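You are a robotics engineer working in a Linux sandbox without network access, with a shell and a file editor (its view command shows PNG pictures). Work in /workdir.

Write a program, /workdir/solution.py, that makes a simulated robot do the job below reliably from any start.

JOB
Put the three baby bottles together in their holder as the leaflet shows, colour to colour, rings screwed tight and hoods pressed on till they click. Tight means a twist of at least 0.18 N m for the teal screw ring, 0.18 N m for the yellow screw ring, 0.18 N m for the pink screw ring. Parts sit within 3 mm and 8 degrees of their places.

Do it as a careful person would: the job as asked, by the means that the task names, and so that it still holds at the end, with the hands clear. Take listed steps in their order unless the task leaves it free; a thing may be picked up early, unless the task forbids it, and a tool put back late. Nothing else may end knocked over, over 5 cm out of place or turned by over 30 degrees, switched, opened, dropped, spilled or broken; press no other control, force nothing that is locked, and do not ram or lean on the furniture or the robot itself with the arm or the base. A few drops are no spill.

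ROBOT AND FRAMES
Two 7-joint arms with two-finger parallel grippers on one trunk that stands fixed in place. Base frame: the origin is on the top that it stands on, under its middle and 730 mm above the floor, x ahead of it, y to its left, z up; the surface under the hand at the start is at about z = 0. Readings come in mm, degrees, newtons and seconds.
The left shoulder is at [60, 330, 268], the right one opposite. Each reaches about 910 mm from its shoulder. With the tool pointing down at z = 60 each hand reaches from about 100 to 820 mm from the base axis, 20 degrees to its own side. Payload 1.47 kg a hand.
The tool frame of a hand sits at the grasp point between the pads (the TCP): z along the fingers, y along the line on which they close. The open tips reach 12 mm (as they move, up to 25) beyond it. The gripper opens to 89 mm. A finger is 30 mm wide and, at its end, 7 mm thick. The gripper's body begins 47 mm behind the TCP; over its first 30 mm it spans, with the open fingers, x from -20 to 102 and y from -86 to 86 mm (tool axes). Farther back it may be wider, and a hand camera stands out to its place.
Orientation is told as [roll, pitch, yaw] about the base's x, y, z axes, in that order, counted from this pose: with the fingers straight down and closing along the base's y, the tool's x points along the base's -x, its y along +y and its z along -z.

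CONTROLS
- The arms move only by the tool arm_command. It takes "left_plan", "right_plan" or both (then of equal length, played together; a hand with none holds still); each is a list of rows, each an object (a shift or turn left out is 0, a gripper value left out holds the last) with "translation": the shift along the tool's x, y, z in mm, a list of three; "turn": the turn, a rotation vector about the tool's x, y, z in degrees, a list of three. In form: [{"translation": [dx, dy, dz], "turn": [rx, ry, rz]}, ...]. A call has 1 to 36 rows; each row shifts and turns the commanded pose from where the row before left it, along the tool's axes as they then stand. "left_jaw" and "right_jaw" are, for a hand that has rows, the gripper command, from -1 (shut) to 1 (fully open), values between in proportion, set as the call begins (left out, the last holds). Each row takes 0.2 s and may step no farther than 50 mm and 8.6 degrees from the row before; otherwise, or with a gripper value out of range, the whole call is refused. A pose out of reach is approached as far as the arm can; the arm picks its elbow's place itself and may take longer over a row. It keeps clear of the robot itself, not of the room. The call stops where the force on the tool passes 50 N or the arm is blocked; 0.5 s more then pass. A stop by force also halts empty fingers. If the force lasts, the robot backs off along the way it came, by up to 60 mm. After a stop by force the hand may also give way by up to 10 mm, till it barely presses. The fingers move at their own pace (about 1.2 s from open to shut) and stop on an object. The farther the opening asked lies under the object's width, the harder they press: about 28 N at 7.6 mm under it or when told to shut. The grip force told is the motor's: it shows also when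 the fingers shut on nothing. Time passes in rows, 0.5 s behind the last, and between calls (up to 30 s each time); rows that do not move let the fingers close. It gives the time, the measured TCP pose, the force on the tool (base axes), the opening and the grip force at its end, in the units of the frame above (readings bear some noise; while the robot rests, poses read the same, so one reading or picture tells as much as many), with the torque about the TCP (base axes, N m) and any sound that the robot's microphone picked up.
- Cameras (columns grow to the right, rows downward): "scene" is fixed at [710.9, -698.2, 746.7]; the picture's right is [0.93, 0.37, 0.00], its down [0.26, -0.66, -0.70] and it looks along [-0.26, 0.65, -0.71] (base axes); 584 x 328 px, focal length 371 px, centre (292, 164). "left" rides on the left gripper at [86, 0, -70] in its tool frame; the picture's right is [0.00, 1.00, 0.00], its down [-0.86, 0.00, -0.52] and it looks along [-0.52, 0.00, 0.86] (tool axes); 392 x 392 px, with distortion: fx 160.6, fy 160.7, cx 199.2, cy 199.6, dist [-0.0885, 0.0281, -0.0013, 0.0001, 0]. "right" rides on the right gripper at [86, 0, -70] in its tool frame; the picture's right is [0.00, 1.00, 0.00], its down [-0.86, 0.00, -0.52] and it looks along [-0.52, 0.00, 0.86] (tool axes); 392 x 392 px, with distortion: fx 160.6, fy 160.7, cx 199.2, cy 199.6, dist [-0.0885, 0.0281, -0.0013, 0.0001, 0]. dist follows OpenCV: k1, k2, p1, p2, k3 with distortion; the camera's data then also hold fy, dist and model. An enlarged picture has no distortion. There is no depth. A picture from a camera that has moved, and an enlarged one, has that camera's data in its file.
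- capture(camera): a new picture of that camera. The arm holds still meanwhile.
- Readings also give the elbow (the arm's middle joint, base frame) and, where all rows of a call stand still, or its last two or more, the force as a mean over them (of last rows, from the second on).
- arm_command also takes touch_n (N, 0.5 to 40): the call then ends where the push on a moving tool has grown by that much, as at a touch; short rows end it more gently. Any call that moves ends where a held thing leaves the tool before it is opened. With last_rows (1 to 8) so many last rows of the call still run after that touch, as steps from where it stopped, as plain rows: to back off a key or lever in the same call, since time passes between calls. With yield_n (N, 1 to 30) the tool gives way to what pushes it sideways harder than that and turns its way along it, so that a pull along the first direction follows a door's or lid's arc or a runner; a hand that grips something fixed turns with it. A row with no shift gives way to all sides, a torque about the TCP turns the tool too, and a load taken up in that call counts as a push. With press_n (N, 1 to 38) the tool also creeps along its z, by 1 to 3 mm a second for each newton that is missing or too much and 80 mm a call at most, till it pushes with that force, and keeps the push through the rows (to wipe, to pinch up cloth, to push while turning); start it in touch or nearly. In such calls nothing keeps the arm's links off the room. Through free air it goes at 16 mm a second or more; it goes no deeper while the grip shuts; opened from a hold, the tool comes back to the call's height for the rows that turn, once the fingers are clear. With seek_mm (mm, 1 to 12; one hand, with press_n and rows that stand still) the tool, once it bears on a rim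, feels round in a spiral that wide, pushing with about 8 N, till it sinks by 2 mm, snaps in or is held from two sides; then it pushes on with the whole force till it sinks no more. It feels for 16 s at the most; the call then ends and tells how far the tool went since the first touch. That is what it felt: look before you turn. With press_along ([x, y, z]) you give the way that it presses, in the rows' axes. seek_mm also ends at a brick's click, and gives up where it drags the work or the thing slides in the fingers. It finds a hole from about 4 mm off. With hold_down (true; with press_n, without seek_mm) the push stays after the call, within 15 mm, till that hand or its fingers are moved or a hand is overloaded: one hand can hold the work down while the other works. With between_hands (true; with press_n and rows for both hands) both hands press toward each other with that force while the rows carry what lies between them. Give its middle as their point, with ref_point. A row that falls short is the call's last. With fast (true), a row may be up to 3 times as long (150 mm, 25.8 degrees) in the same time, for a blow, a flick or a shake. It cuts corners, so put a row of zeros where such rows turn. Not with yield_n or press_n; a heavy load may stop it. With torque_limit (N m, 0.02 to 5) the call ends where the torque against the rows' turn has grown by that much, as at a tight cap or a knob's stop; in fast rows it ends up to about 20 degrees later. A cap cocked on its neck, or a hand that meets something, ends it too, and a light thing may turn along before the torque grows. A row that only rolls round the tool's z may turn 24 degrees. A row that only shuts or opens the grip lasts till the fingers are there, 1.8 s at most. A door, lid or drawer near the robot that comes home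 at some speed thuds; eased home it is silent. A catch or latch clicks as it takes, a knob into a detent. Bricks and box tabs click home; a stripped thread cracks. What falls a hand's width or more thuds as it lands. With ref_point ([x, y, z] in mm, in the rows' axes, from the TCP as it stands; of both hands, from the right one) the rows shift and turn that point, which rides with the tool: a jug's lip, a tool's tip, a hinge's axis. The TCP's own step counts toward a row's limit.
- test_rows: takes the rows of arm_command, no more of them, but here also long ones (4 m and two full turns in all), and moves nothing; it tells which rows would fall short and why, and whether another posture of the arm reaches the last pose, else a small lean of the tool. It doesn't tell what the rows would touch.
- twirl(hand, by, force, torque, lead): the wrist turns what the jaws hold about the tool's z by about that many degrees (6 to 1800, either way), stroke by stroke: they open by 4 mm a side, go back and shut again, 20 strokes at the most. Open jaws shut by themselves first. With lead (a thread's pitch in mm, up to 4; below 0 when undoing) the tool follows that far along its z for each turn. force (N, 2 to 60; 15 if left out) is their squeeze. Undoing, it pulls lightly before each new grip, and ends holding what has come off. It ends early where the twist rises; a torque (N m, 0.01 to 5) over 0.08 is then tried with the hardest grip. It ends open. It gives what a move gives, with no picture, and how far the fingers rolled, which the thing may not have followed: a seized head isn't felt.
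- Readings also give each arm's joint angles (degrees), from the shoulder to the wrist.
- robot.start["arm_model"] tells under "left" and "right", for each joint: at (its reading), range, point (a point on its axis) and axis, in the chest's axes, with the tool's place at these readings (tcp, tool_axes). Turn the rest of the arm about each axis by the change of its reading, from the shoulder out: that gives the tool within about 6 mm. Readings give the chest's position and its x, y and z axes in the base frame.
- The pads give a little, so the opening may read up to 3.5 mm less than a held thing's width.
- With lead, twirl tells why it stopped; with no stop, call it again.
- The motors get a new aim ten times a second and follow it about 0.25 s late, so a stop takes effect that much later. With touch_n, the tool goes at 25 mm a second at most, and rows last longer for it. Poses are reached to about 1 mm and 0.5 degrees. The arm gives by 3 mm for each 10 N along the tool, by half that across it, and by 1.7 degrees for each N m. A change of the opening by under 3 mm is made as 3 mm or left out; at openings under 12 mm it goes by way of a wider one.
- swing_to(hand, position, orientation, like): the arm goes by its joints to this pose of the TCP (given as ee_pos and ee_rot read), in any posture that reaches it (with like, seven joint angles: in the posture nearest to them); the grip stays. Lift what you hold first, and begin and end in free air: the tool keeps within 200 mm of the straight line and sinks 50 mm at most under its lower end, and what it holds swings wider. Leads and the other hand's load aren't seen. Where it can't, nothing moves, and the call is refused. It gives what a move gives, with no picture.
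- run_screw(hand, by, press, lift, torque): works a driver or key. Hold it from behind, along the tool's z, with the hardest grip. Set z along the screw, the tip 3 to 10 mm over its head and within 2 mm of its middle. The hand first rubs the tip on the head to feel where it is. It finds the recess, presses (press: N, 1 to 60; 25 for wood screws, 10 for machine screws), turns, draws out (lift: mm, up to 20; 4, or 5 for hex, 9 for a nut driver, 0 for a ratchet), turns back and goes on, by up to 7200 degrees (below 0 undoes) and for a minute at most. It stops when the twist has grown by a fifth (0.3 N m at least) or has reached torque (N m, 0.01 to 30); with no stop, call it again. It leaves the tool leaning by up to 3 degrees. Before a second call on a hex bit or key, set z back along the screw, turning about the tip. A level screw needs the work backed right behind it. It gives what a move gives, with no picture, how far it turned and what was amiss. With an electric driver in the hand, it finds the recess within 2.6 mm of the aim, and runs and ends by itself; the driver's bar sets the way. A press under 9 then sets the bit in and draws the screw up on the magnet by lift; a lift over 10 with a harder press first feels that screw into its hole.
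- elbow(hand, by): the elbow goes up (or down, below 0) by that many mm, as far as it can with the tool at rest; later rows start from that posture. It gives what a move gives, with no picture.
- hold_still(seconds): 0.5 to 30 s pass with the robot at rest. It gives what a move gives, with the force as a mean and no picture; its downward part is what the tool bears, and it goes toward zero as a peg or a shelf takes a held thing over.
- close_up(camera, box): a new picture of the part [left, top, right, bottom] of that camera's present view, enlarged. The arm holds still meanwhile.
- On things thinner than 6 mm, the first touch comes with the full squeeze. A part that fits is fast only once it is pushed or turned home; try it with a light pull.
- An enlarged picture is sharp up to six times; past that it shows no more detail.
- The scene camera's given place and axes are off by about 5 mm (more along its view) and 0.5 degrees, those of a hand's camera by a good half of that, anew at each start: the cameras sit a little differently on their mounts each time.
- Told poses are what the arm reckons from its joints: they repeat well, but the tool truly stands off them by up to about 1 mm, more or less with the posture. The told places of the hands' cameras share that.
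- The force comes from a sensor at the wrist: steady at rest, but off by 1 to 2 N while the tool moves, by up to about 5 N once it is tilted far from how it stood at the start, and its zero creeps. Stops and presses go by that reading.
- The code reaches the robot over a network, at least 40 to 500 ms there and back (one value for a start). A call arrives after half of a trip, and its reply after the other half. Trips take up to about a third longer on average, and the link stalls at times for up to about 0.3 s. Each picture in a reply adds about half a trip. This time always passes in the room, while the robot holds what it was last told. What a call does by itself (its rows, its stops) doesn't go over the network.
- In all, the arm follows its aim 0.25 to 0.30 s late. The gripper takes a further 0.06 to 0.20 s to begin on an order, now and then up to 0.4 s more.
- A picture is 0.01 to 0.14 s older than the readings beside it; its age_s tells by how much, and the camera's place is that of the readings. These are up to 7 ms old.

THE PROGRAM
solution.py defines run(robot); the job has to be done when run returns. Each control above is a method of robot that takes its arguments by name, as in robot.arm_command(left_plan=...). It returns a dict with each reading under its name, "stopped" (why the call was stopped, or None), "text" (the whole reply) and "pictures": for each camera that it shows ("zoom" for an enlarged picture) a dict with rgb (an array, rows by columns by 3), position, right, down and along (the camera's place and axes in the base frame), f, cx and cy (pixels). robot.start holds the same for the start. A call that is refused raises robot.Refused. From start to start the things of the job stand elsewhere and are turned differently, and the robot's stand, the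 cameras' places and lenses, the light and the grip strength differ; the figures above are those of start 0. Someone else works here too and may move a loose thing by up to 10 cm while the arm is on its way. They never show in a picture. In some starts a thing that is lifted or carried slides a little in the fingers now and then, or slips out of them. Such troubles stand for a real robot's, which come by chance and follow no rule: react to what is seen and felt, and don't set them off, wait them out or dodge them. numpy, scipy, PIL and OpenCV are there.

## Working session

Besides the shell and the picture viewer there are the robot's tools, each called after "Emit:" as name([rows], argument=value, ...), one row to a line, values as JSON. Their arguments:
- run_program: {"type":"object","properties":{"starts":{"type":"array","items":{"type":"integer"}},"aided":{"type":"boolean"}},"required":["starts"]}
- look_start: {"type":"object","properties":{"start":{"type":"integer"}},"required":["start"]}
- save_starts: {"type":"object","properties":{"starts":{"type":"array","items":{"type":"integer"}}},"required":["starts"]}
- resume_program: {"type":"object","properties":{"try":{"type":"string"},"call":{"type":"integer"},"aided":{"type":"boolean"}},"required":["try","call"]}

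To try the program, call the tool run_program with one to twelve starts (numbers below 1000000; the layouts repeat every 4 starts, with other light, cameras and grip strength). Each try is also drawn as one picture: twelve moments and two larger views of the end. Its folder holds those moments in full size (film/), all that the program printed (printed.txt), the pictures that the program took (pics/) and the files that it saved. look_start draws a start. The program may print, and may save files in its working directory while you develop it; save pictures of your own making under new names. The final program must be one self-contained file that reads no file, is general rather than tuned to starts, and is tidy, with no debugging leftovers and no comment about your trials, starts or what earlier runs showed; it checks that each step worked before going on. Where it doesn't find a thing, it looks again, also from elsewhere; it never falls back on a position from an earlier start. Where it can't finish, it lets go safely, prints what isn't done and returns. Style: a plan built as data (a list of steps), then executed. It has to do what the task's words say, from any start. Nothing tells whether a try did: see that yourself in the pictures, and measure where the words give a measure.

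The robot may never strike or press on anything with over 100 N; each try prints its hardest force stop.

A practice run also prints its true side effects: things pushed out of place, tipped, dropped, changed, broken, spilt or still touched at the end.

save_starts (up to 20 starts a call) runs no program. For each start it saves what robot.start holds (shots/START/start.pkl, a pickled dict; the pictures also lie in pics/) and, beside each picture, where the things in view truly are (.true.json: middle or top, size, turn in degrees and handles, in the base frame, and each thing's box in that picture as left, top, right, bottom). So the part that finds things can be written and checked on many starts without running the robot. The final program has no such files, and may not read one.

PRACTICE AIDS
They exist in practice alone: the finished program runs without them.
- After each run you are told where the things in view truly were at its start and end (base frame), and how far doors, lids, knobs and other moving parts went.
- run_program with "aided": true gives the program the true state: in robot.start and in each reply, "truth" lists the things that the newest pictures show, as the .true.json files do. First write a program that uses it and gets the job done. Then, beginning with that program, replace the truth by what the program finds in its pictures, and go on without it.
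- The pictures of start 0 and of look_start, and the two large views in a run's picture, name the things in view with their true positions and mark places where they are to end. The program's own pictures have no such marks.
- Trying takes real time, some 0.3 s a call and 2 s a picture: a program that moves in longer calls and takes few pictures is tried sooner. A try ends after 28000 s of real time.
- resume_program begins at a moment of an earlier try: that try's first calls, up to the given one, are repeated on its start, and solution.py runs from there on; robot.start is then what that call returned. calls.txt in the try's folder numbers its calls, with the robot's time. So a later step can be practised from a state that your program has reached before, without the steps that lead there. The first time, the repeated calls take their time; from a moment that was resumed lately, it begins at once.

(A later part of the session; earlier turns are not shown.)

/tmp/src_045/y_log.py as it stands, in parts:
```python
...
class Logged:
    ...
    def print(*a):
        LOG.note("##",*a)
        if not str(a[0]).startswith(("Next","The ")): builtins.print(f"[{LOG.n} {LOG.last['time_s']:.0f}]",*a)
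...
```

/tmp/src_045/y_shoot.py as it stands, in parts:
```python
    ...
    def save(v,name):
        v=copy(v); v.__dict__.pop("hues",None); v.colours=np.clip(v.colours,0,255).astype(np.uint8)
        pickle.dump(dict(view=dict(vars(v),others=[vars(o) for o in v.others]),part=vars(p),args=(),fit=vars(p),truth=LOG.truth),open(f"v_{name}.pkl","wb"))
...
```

View /workdir/runs/051_start131/film.png

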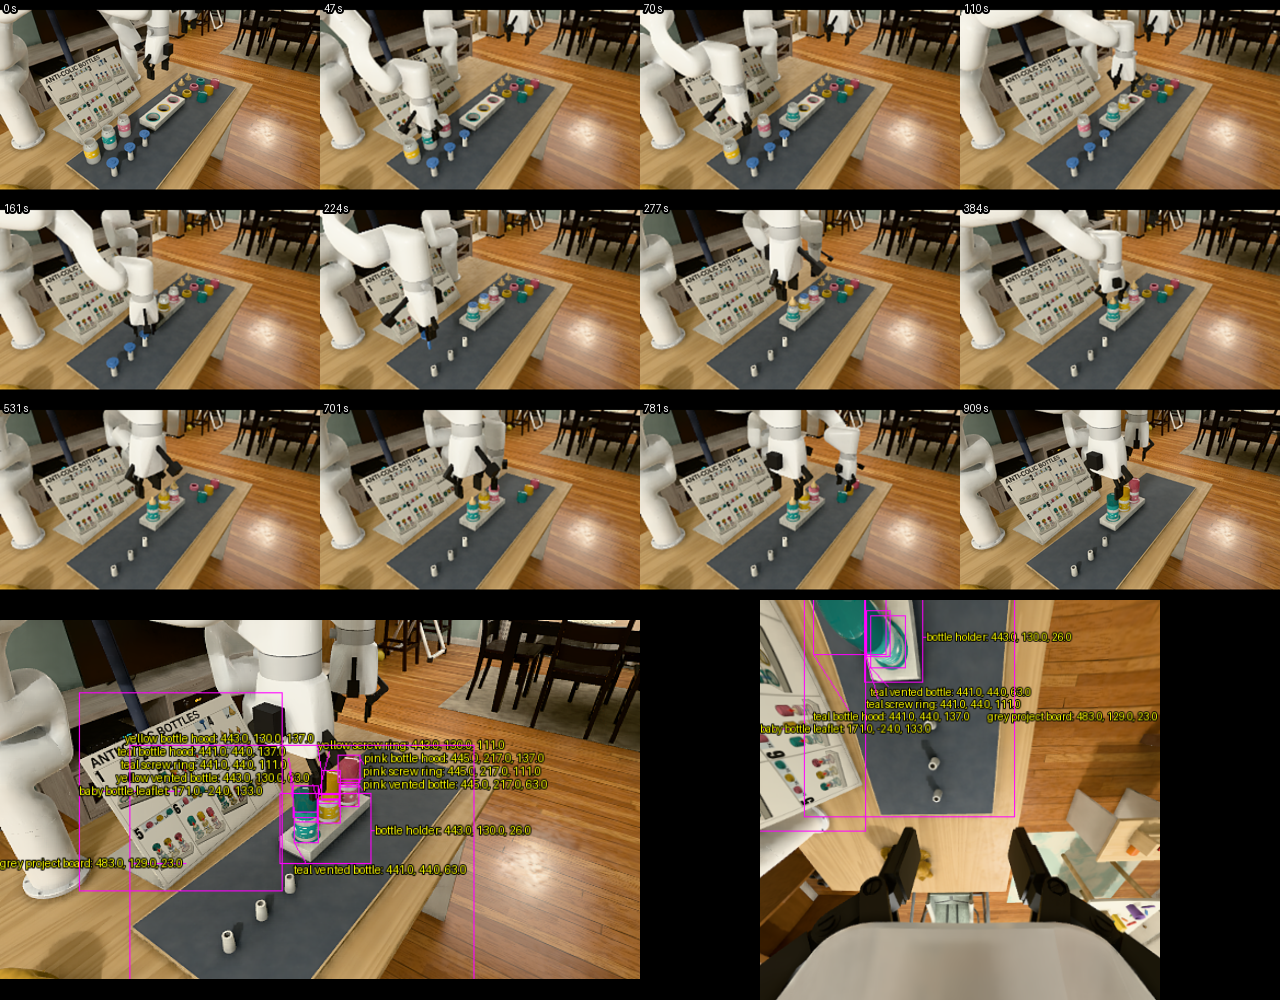

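View /workdir/runs/051_start122/film.png

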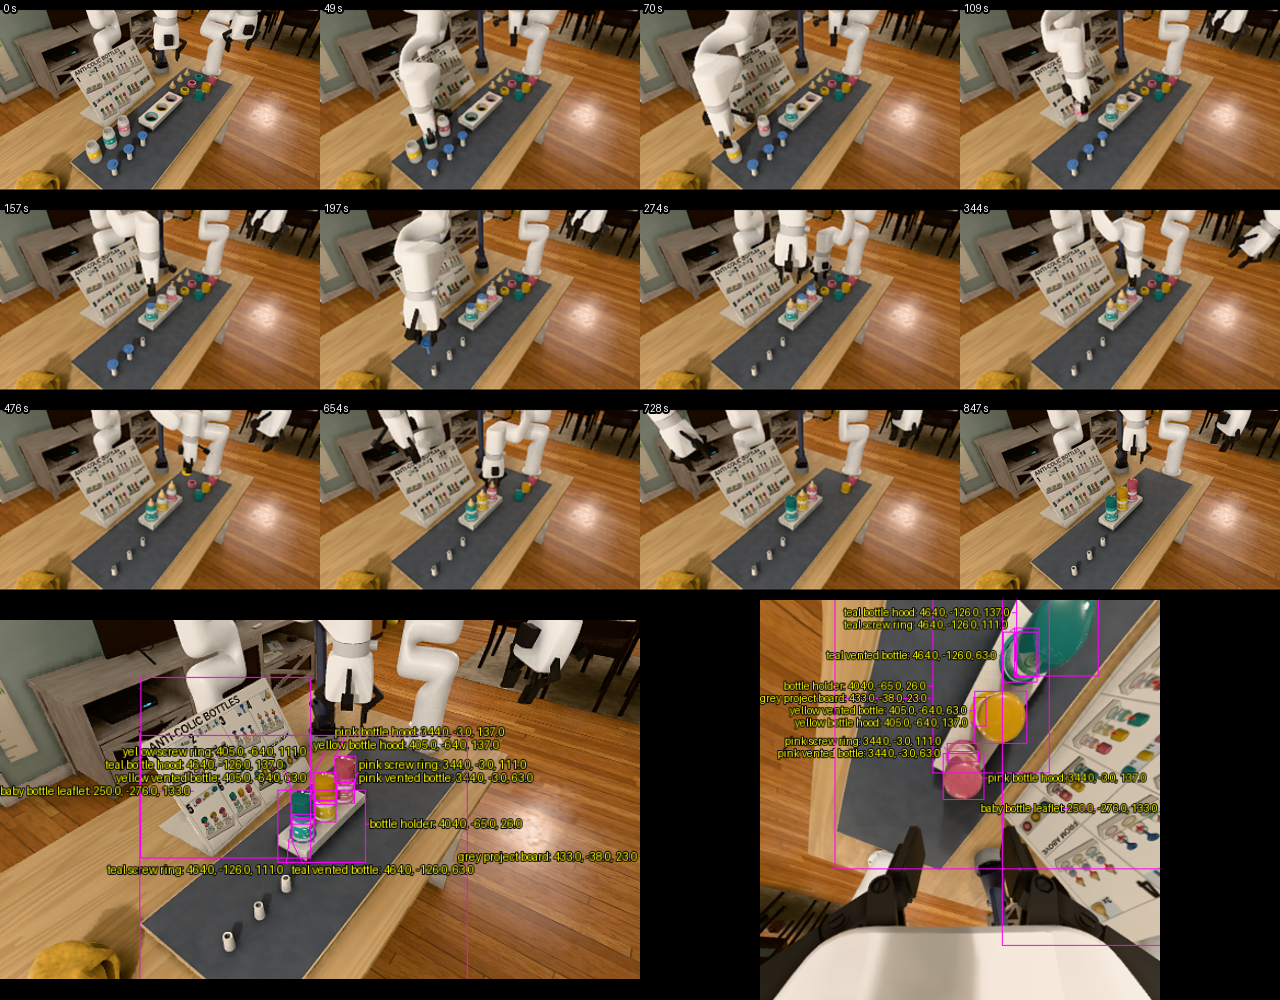

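```bash
cd /workdir; cat > /tmp/chk51.py <<'E'
import numpy as np, glob, re
from PIL import Image, ImageDraw
D={122:((404,-65,135),(464,-126),(405,-64),(344,-3)),
123:((443,129,89),(441,43),(443,128),(445,214)),
124:((439,-38,90),(439,-124),(440,-39),(441,47)),
125:((431,17,91),(432,-70),(431,16),(430,102)),
126:((405,-66,135),(465,-127),(405,-67),(346,-5)),
127:((443,129,89),(441,44),(443,130),(444,215)),
128:((439,-38,90),(438,-125),(439,-39),(440,47)),
129:((432,18,91),(434,-67),(432,17),(431,105)),
130:((405,-67,135),(466,-127),(406,-67),(345,-7)),
131:((443,130,89),(441,44),(443,130),(445,217)),
132:((438,-38,89),(437,-124),(438,-37),(439,48)),
133:((431,17,90),(431,-69),(431,18),(430,103))}
for s,(h,*b) in D.items():
    u=np.array([np.cos(np.radians(h[2])),np.sin(np.radians(h[2]))])
    t=open(f'runs/051_start{s}/printed.txt').read()
    print(s,[round(float(np.linalg.norm(np.array(p)-(np.array(h[:2])+k*86*u))),1) for k,p in zip((-1,0,1),b)],re.findall(r'twist of ([\d.]+)',t),t.count('Trouble'),t.count('till it clicks'))
W=Image.new('RGB',(4*400,3*330))
for i,s in enumerate(D):
    im=Image.open(sorted(glob.glob(f'runs/051_start{s}/film/*.png'))[-1]).convert('RGB')
    w,h=im.size
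    im=im.crop((int(w*.3),int(h*.12),int(w*.76),int(h*.8))).resize((400,330),Image.LANCZOS)
    ImageDraw.Draw(im).text((4,4),str(s),fill='white')
    W.paste(im,(i%4*400,i//4*330))
W.save('/tmp/ends51.png')
E
python3 /tmp/chk51.py; for s in 122 123 124 125 126 127 128 129 130 131 132 133; do cmp runs/051_start$s/solution.py solution.py; done; sed -n '/^def set_on/,/^def /p;/^def run/,$p' solution.py | head -150; grep -n "^def " solution.py | tail -45
```

```text
122 [0.8, 1.4, 1.4] ['0.30', '0.28', '0.28'] 2 3
123 [0.5, 1.0, 1.1] ['0.30', '0.30', '0.28'] 0 3
124 [0.0, 1.4, 2.2] ['0.31', '0.29', '0.33'] 0 3
125 [1.1, 1.0, 1.1] ['0.31', '0.29', '0.31'] 1 3
126 [0.8, 1.0, 1.8] ['0.29', '0.30', '0.28'] 0 3
127 [1.1, 1.0, 0.5] ['0.29', '0.29', '0.32'] 1 3
128 [1.4, 1.0, 1.4] ['0.28', '0.29', '0.29'] 0 3
129 [1.1, 1.0, 1.1] ['0.28', '0.29', '0.28'] 0 3
130 [0.8, 1.0, 1.1] ['0.30', '0.28', '0.28'] 2 3
131 [0.5, 0.0, 1.1] ['0.29', '0.29', '0.30'] 1 3
132 [0.5, 1.0, 0.5] ['0.28', '0.28', '0.29'] 0 3
133 [0.0, 1.0, 1.0] ['0.29', '0.30', '0.31'] 0 3
def run(robot):
    """Works at the first step that is not done, until none is left or one has failed too often."""
    assembler, plan, tries, troubled = Assembler(robot), make_plan(), Counter(), False
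    while undone := [step for step in plan if not assembler.has_done(step)]:
        step = undone[0]
        if tries[step] >= MOST_TRIES:
            break
        try:
            if troubled or assembler.surveyed and any(part.lost for part in assembler.bench.parts):
                assembler.recover()
                troubled = False
            else:
                print(f"Next: {step.says}.")
                assembler.do(step)
                tries[step] += 1
        except (Trouble, robot.Refused) as trouble:
            print(f"Trouble: {trouble}.")
            assembler.hands.shun_last_way()
            tries[step], troubled = tries[step] + getattr(trouble, "tries", 1), True
    try:
        assembler.finish()
    except (Trouble, robot.Refused) as trouble:
        print(f"Trouble: {trouble}.")
    if undone:
        print("Not done: " + "; ".join(step.says for step in undone) + ".")
    else:
        print("All three bottles are put together.")
189:def axes_of(rpy):
193:def rpy_of(axes):
197:def leaflet_frame(place):
234:def hand_balls(opening):
247:def gap_between(a, b):
459:def hold_of(part, pose):
826:def section_mask(kind):
833:def behind_part(kind, points, eye):
844:def exposed(part, points):
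849:def behind_balls(balls, points, eye):
857:def sketch_of(kind, eye, spacing):
912:def tint_of(rgb):
1051:def outline_of(view, part, placing):
1057:def align(outlines_at, spread, reaches):
1109:def square(half, step):
1115:def rate(view, part, shifts):
1146:def slide(view, part, shifts):
1152:def snap(view, part, spread, axes=np.eye(3)):
1172:def best(matches):
1176:def resting(part, axis, spot):
1184:def any_way_up(part, spot):
1192:def leaning(part, spot):
1198:def table_grid(view, height):
1203:def best_place(merits_of, place, stages):
1212:def border(width, length, count=9):
1218:def find_board(view):
1236:def blots(view, hue, board, count=16):
1248:def on_ray(view, part, ray):
1253:def scan(view, wanted, poses_of, board):
1282:def same_spot(view, a, b):
1287:def find_leaflet(view, board, near=None):
1337:def rate_edges(view, part, shifts, blur):
1348:def trace(view, part, shifts):
1358:def snap_best(view, starts, spread, axes=np.eye(3)):
1364:def verdict(view, match):
1374:def fit_resting(view, part, reach):
1381:def fit_fallen(view, poses, reach):
1392:def fullest(view, matches):
1397:def fit_seated(view, part):
1410:def fit_held(view, part, axes):
1432:def around(spot, radius):
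1800:def useful_grasps(part):
1815:def other_grasps(part):
2345:def make_plan():
2361:def run(robot):
```

View /tmp/ends51.png

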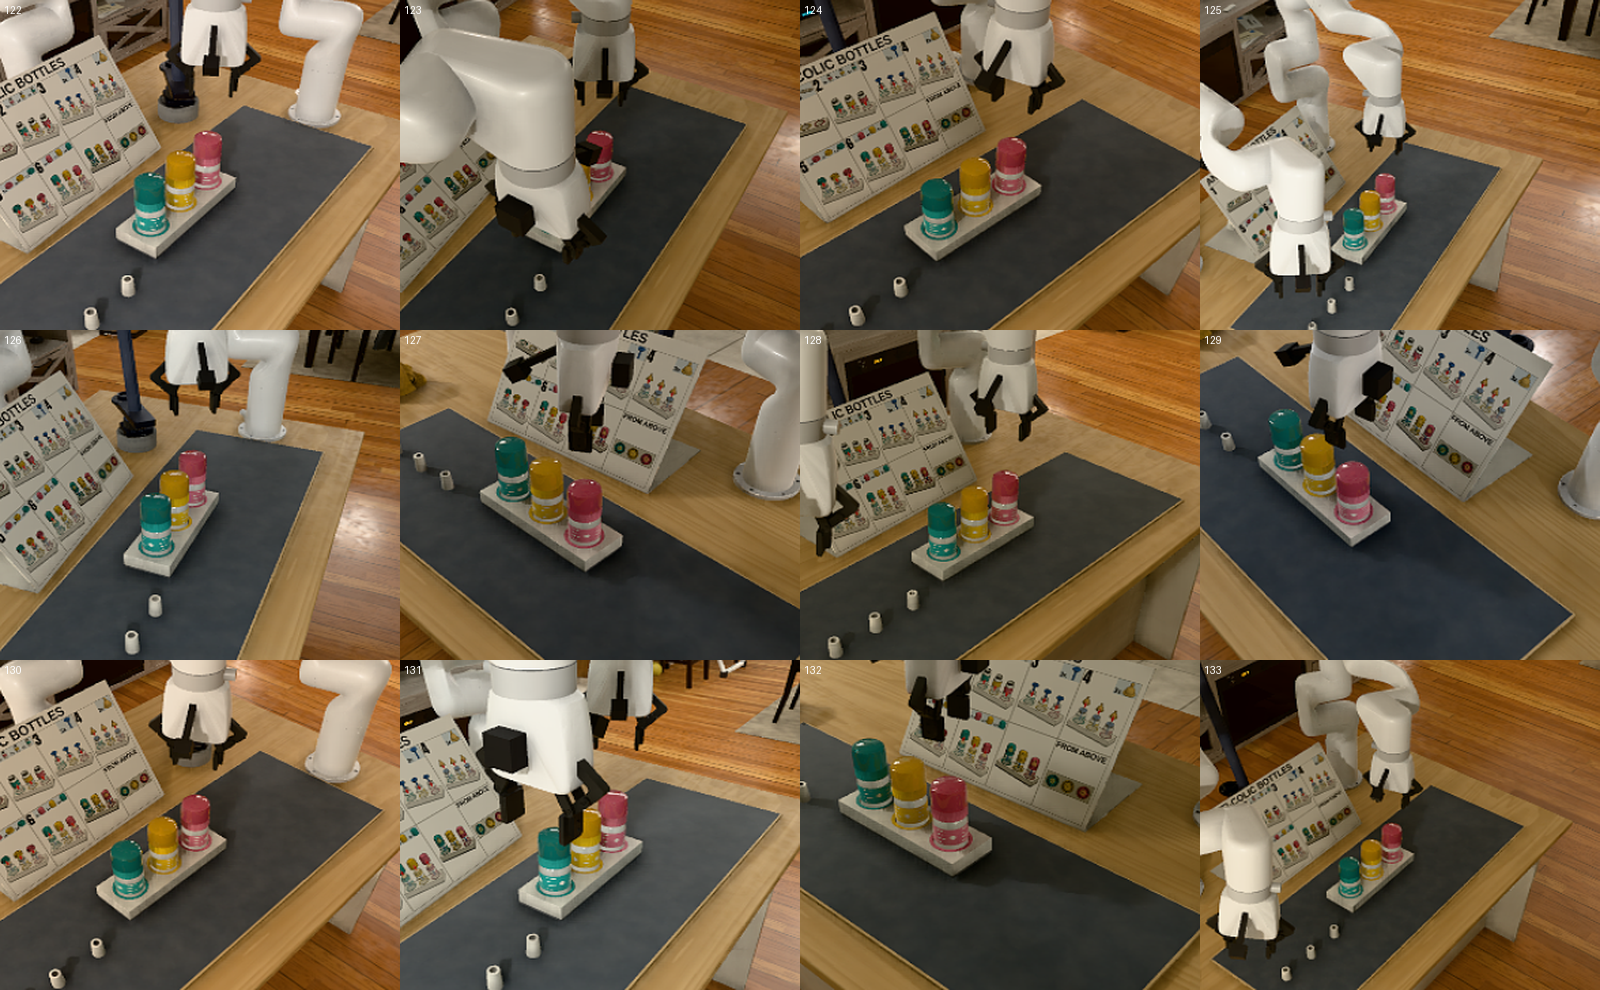

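```bash
cd /workdir; awk '$2>560 && $2<730' runs/051_start131/calls.txt | awk '{printf "%s:%s:%s ",$1,$2,$4}'; echo; ls runs/051_start131/pics | grep png | tail -60 | tr '\n' ' '; sed -n '/    def do(self/,/    def [a-z_]*(self/p' solution.py; sed -n '/    def place(self/,+60p;/    def fit(self/,+60p' solution.py | head -120; grep -n "    def " solution.py | sed -n '/18[0-9][0-9]:/,$p'
```

```text
353:561.4:swing_to 354:562.6:swing_to 355:562.8:close_up 356:564.3:arm_command 357:567.3:arm_command 358:567.5:close_up 359:570.0:arm_command 360:571.1:arm_command 361:571.3:close_up 362:573.2:swing_to 363:573.5:close_up 364:574.4:arm_command 365:576.0:arm_command 366:577.6:arm_command 367:578.5:arm_command 368:582.1:swing_to 369:582.3:close_up 370:582.6:capture 371:586.4:swing_to 372:586.6:close_up 373:593.9:swing_to 374:594.1:close_up 375:595.7:arm_command 376:604.1:arm_command 377:605.0:arm_command 378:606.6:arm_command 379:608.2:arm_command 380:608.4:close_up 381:613.4:swing_to 382:614.7:arm_command 383:615.7:arm_command 384:618.7:arm_command 385:620.1:arm_command 386:621.3:arm_command 387:623.1:swing_to 388:623.3:close_up 389:629.3:swing_to 390:630.5:swing_to 391:630.6:close_up 392:632.1:arm_command 393:636.5:arm_command 394:638.1:arm_command 395:639.1:arm_command 396:639.3:close_up 397:641.3:swing_to 398:644.9:swing_to 399:646.3:swing_to 400:647.5:arm_command 401:650.0:arm_command 402:653.0:arm_command 403:654.4:arm_command 404:655.3:arm_command 405:658.5:swing_to 406:658.7:close_up 407:662.1:swing_to 408:662.3:close_up 409:663.8:arm_command 410:667.0:arm_command 411:667.2:close_up 412:669.1:arm_command 413:670.4:arm_command 414:670.6:close_up 415:672.3:swing_to 416:674.8:swing_to 417:675.0:close_up 418:676.4:arm_command 419:676.7:close_up 420:677.9:arm_command 421:680.8:arm_command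 422:683.0:arm_command 423:684.4:arm_command 424:685.4:arm_command 425:685.6:close_up 426:687.3:swing_to 427:689.3:swing_to 428:689.5:close_up 429:691.0:arm_command 430:694.0:arm_command 431:695.6:arm_command 432:697.2:arm_command 433:701.1:arm_command 434:702.1:arm_command 435:703.5:arm_command 436:707.5:arm_command 437:709.0:arm_command 438:710.6:arm_command 439:714.6:arm_command 440:716.4:arm_command 441:718.6:arm_command 442:722.5:arm_command 443:724.1:arm_command 444:725.7:arm_command 
263_zoom.png 266_zoom.png 270_zoom.png 272_zoom.png 282_zoom.png 286_zoom.png 309_zoom.png 316_zoom.png 336_zoom.png 339_zoom.png 342_zoom.png 344_zoom.png 346_zoom.png 353_zoom.png 355_zoom.png 378_zoom.png 385_zoom.png 400_zoom.png 403_zoom.png 406_zoom.png 408_zoom.png 414_zoom.png 415_left.png 417_zoom.png 420_zoom.png 426_zoom.png 434_zoom.png 438_zoom.png 443_zoom.png 453_zoom.png 455_zoom.png 459_zoom.png 462_zoom.png 465_zoom.png 467_zoom.png 473_zoom.png 476_zoom.png 498_zoom.png 506_zoom.png 523_zoom.png 527_zoom.png 530_zoom.png 533_zoom.png 535_zoom.png 541_zoom.png 543_zoom.png 555_zoom.png 559_zoom.png 562_zoom.png 565_zoom.png 567_zoom.png 573_zoom.png 575_zoom.png 588_zoom.png 591_zoom.png 594_zoom.png 596_zoom.png 598_zoom.png 604_zoom.png 606_zoom.png     def do(self, step):
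        step.action(self, step.kind and self.bench.find(step.kind, step.colour))


# ---------------------------------------------------------------- the plan

# A step is done when the part of this kind and colour has come to this stage.
Step = namedtuple("Step", "says action kind colour stage", defaults=[None] * 3)
MOST_TRIES = 20


def make_plan():
    """The leaflet's steps in their order, each for all three bottles."""
    plan = [Step("find the parts", Assembler.survey)]
    for kind, says in (("bottle", "stand the {} bottle in its hole"), ("vent", "put a vent into the {} bottle"),
                       ("nipple", "set a nipple on the {} bottle")):
        plan += [Step(says.format(colour), Assembler.fit, kind, colour, SET) for colour in COLOURS]
    for colour in COLOURS:
        plan += [Step(f"set the {colour} ring on", Assembler.fit, "ring", colour, SET),
                 Step(f"screw the {colour} ring down", Assembler.run_down, "ring", colour, RUN_DOWN),
                 Step(f"tighten the {colour} ring", Assembler.tighten, "ring", colour, FAST)]
    for colour in COLOURS:
        plan += [Step(f"set the {colour} hood on", Assembler.fit, "hood", colour, SET),
                 Step(f"press the {colour} hood till it clicks", Assembler.press, "hood", colour, FAST)]
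    return plan


def run(robot):
    """Works at the first step that is not done, until none is left or one has failed too often."""
    assembler, plan, tries, troubled = Assembler(robot), make_plan(), Counter(), False
    while undone := [step for step in plan if not assembler.has_done(step)]:
        step = undone[0]
        if tries[step] >= MOST_TRIES:
            break
        try:
            if troubled or assembler.surveyed and any(part.lost for part in assembler.bench.parts):
                assembler.recover()
                troubled = False
            else:
                print(f"Next: {step.says}.")
                assembler.do(step)
                tries[step] += 1
        except (Trouble, robot.Refused) as trouble:
            print(f"Trouble: {trouble}.")
            assembler.hands.shun_last_way()
            tries[step], troubled = tries[step] + getattr(trouble, "tries", 1), True
    try:
        assembler.finish()
    except (Trouble, robot.Refused) as trouble:
        print(f"Trouble: {trouble}.")
    if undone:
        print("Not done: " + "; ".join(step.says for step in undone) + ".")
    else:
        print("All three bottles are put together.")
    def place(self, hand):
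        """Sets what a hand holds on its seat, and sees that it sits there."""
        hands, part = self.hands, self.hands.holds[hand].part
        kind, base = KINDS[part.kind], self.bench.base_of(part)
        heading = azimuth(hands.begin(self.ways_to_seat(hand, hands.holds[hand])).poses[0][1][:, 1]) + 90
        self.eyes.confirm(hand, base)
        hands.move(hand, [self.seating(hands.holds[hand], heading)[1]])
        if not self.check_hold(hand):
            raise Trouble(f"the {part} has shifted in the fingers")
        _, above, (position, axes) = self.seating(hands.holds[hand], heading)
        near = position + UP * (kind.entry + 6), axes
        hands.move(hand, [above])
        self.offers += 1
        if hands.move(hand, [near], touch=5, step=10):
            raise Trouble(f"the {part} met something over the {base}")
        hands.settle(hand, near, 0.5)
        self.ease_on(hand)
        self.let_go(hand)
        if self.eyes.seat_height(hand, part) is None:
            raise Trouble(f"the {part} does not sit in its place")

    def fit(self, part):
    def fit(self, part):
        """Brings a part to its seat; one that is not held squarely, or will not go on, is put down to be taken anew."""
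        """Brings a part to its seat; one that is not held squarely, or will not go on, is put down to be taken anew."""
        hand = next((hand for hand in HANDS if self.hands.holds[hand]), None)
        hand = next((hand for hand in HANDS if self.hands.holds[hand]), None)
        if hand is None:
        if hand is None:
            _, target, grasp, ways = self.choose_approach(part)
            _, target, grasp, ways = self.choose_approach(part)
            if grasp is None:
            if grasp is None:
                return self.nudge(target, ways)
                return self.nudge(target, ways)
            hand = self.pick(target, grasp, ways)
            hand = self.pick(target, grasp, ways)
        if self.check_hold(hand) and self.hands.holds[hand].part is part and self.offers < 3:
        if self.check_hold(hand) and self.hands.holds[hand].part is part and self.offers < 3:
            self.place(hand)
            self.place(hand)
        else:
        else:
            self.put_down(hand)
            self.put_down(hand)


    # Screwing a ring down.
    # Screwing a ring down.


    def inward(self, hand):
    def inward(self, hand):
        """The way to aim a downward push, since the arm gives outward under it."""
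        """The way to aim a downward push, since the arm gives outward under it."""
        position = self.hands.pose(hand)[0]
        position = self.hands.pose(hand)[0]
        return 0.25 * unit((self.hands.arms[hand].shoulder - position) * [1, 1, 0]) - UP
        return 0.25 * unit((self.hands.arms[hand].shoulder - position) * [1, 1, 0]) - UP


    def run_down(self, ring):
    def run_down(self, ring):
        """Turns the ring to the end of its thread, pushing so that the bottle stays behind."""
        """Turns the ring to the end of its thread, pushing so that the bottle stays behind."""
        hands, kind = self.hands, KINDS["ring"]
        hands, kind = self.hands, KINDS["ring"]
        ways = []
        ways = []
        for sweep in (240.0, 180.0, 120.0):
        for sweep in (240.0, 180.0, 120.0):
            def poses(heading):
            def poses(heading):
                position = ring.foot + UP * kind.grip
                position = ring.foot + UP * kind.grip
                turning = [(position, pointing_down(heading - turn)) for turn in np.arange(0, sweep + 1, 30.0)]
                turning = [(position, pointing_down(heading - turn)) for turn in np.arange(0, sweep + 1, 30.0)]
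                return self.from_above(ring.foot, turning[0], FINGER_REACH)[:2] + turning
                return self.from_above(ring.foot, turning[0], FINGER_REACH)[:2] + turning
            for hand in HANDS:
            for hand in HANDS:
                ways += hands.ways(hand, [poses(heading) for heading in HEADINGS[::2]], hand_balls(kind.wide),
                ways += hands.ways(hand, [poses(heading) for heading in HEADINGS[::2]], hand_balls(kind.wide),
                                   self.bench.stack(ring.colour), bonus=np.full(len(HEADINGS), sweep / 15))
                                   self.bench.stack(ring.colour), bonus=np.full(len(HEADINGS), sweep / 15))
            if ways and max(way.merit for way in ways) > sweep / 15:
            if ways and max(way.merit for way in ways) > sweep / 15:
                break
                break
        way = hands.begin(sorted(ways, key=lambda way: -way.merit))
        way = hands.begin(sorted(ways, key=lambda way: -way.merit))
        hand = way.hand
        hand = way.hand
        self.eyes.confirm(hand, ring)
        self.eyes.confirm(hand, ring)
        turns = [axes for _, axes in way.poses[2:]]
        turns = [axes for _, axes in way.poses[2:]]
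        sink = PITCH * (len(turns) - 1) / 12
        sink = PITCH * (len(turns) - 1) / 12
        position = ring.foot + UP * (kind.grip + 1)
        position = ring.foot + UP * (kind.grip + 1)
        hands.move(hand, [(np.r_[position[:2], way.poses[1][0][2]], turns[0])], kind.wide)
        if hands.move(hand, [(position, turns[0])], touch=5, step=10):
            raise Trouble(f"the fingers met something at the {ring}")
        sunk = max(0.0, kind.seat - 1 - ring.foot[2])
        for _ in range(int(12 / sink)):
            hands.settle(hand, (position, turns[0]), 0.7, tries=1)
            hands.grip(hand, kind.shut)
            free = hands.aim[hand][0]
            pressed = free + 7 * self.inward(hand)
            hands.move(hand, [(pressed, turns[0])], step=3.5, rest=1)
            before = hands.pose(hand)[0][2]
            helix = list(zip(np.linspace(pressed, pressed - UP * sink, len(turns)), turns))
            hands.move(hand, helix[1:], turn=15)
            gain = before - hands.pose(hand)[0][2]
            sunk, ring.foot = sunk + gain, ring.foot - UP * gain
            hands.move(hand, [(np.r_[free[:2], hands.pose(hand)[0][2] + 1], turns[-1])])
            hands.grip(hand, kind.wide)
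            if sunk > 3.2 and gain < 0.6 * sink or sunk > 5.3:
                break
1819:    def grasp(turns, leans, where):
1838:    def __init__(self, robot):
1847:    def from_above(self, spot, end, below):
1855:    def picking(self, part, axes, along):
1865:    def bringing(self, hold, part, axes):
1870:    def seating(self, hold, heading):
1877:    def can_seat(hold):
1883:    def ways_to_seat(self, hand, hold, origin=None):
1888:    def ways_to_put_down(self, hand, hold, origin=None):
1902:    def ways_to_pick(self, part, grasps):
1922:    def stroke_for(self, part, course):
1935:    def ways_to_nudge(self, part):
1963:    def approaches(self, part):
1972:    def choose_approach(self, part):
1985:    def pick(self, part, grasp, ways):
2013:    def nudge(self, part, ways):
2027:    def check_hold(self, hand):
2034:    def let_go(self, hand):
2040:    def handiest(self, hold, ways):
2056:    def put_down(self, hand):
2068:    def ease_on(self, hand):
2086:    def place(self, hand):
2107:    def fit(self, part):
2122:    def inward(self, hand):
2127:    def run_down(self, ring):
2132:            def poses(heading):
2173:    def ways_to_tighten(self, ring):
2202:    def twist_ring(self, ring, way):
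2227:    def tighten(self, ring):
2259:    def press(self, hood):
2291:    def survey(self, _):
2295:    def withdraw(self):
2310:    def recover(self):
2320:    def finish(self):
2329:    def has_done(self, step):
2334:    def do(self, step):
```

```bash
cd /workdir; cat > /tmp/m131.py <<'E'
from PIL import Image, ImageDraw
import glob
fs=[f for f in sorted(glob.glob('runs/051_start131/pics/*.png')) if 403<=int(f.split('/')[-1][:3])<=476]
W=Image.new('RGB',(6*250,3*250))
for i,f in enumerate(fs[:18]):
    im=Image.open(f).convert('RGB'); im.thumbnail((250,250))
    ImageDraw.Draw(im).text((3,3),f.split('/')[-1],fill='white'); W.paste(im,(i%6*250,i//6*250))
W.save('/tmp/m131.png')
E
python3 /tmp/m131.py; cmp solution.py runs/051_start131/solution.py && echo unchanged
```

```text
unchanged
```

View /tmp/m131.png

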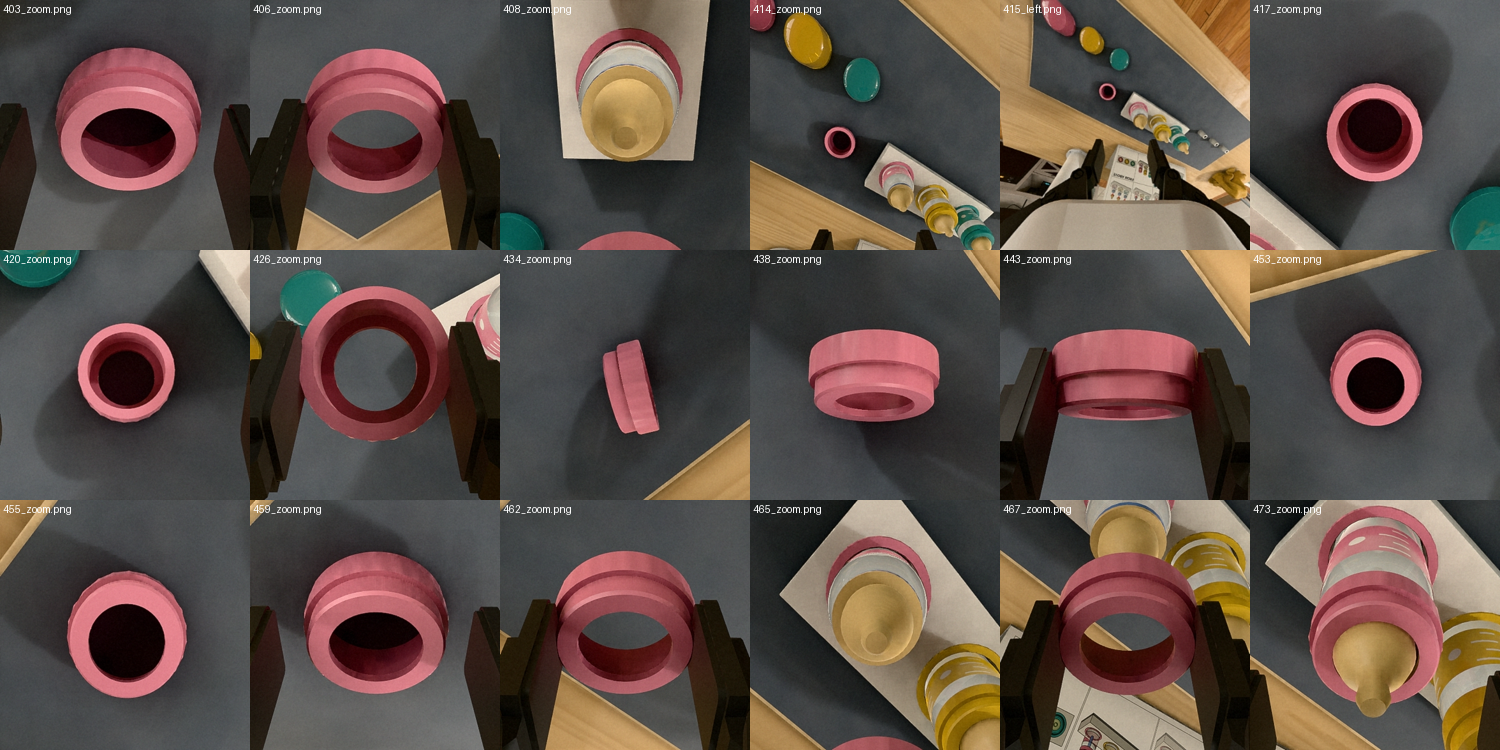

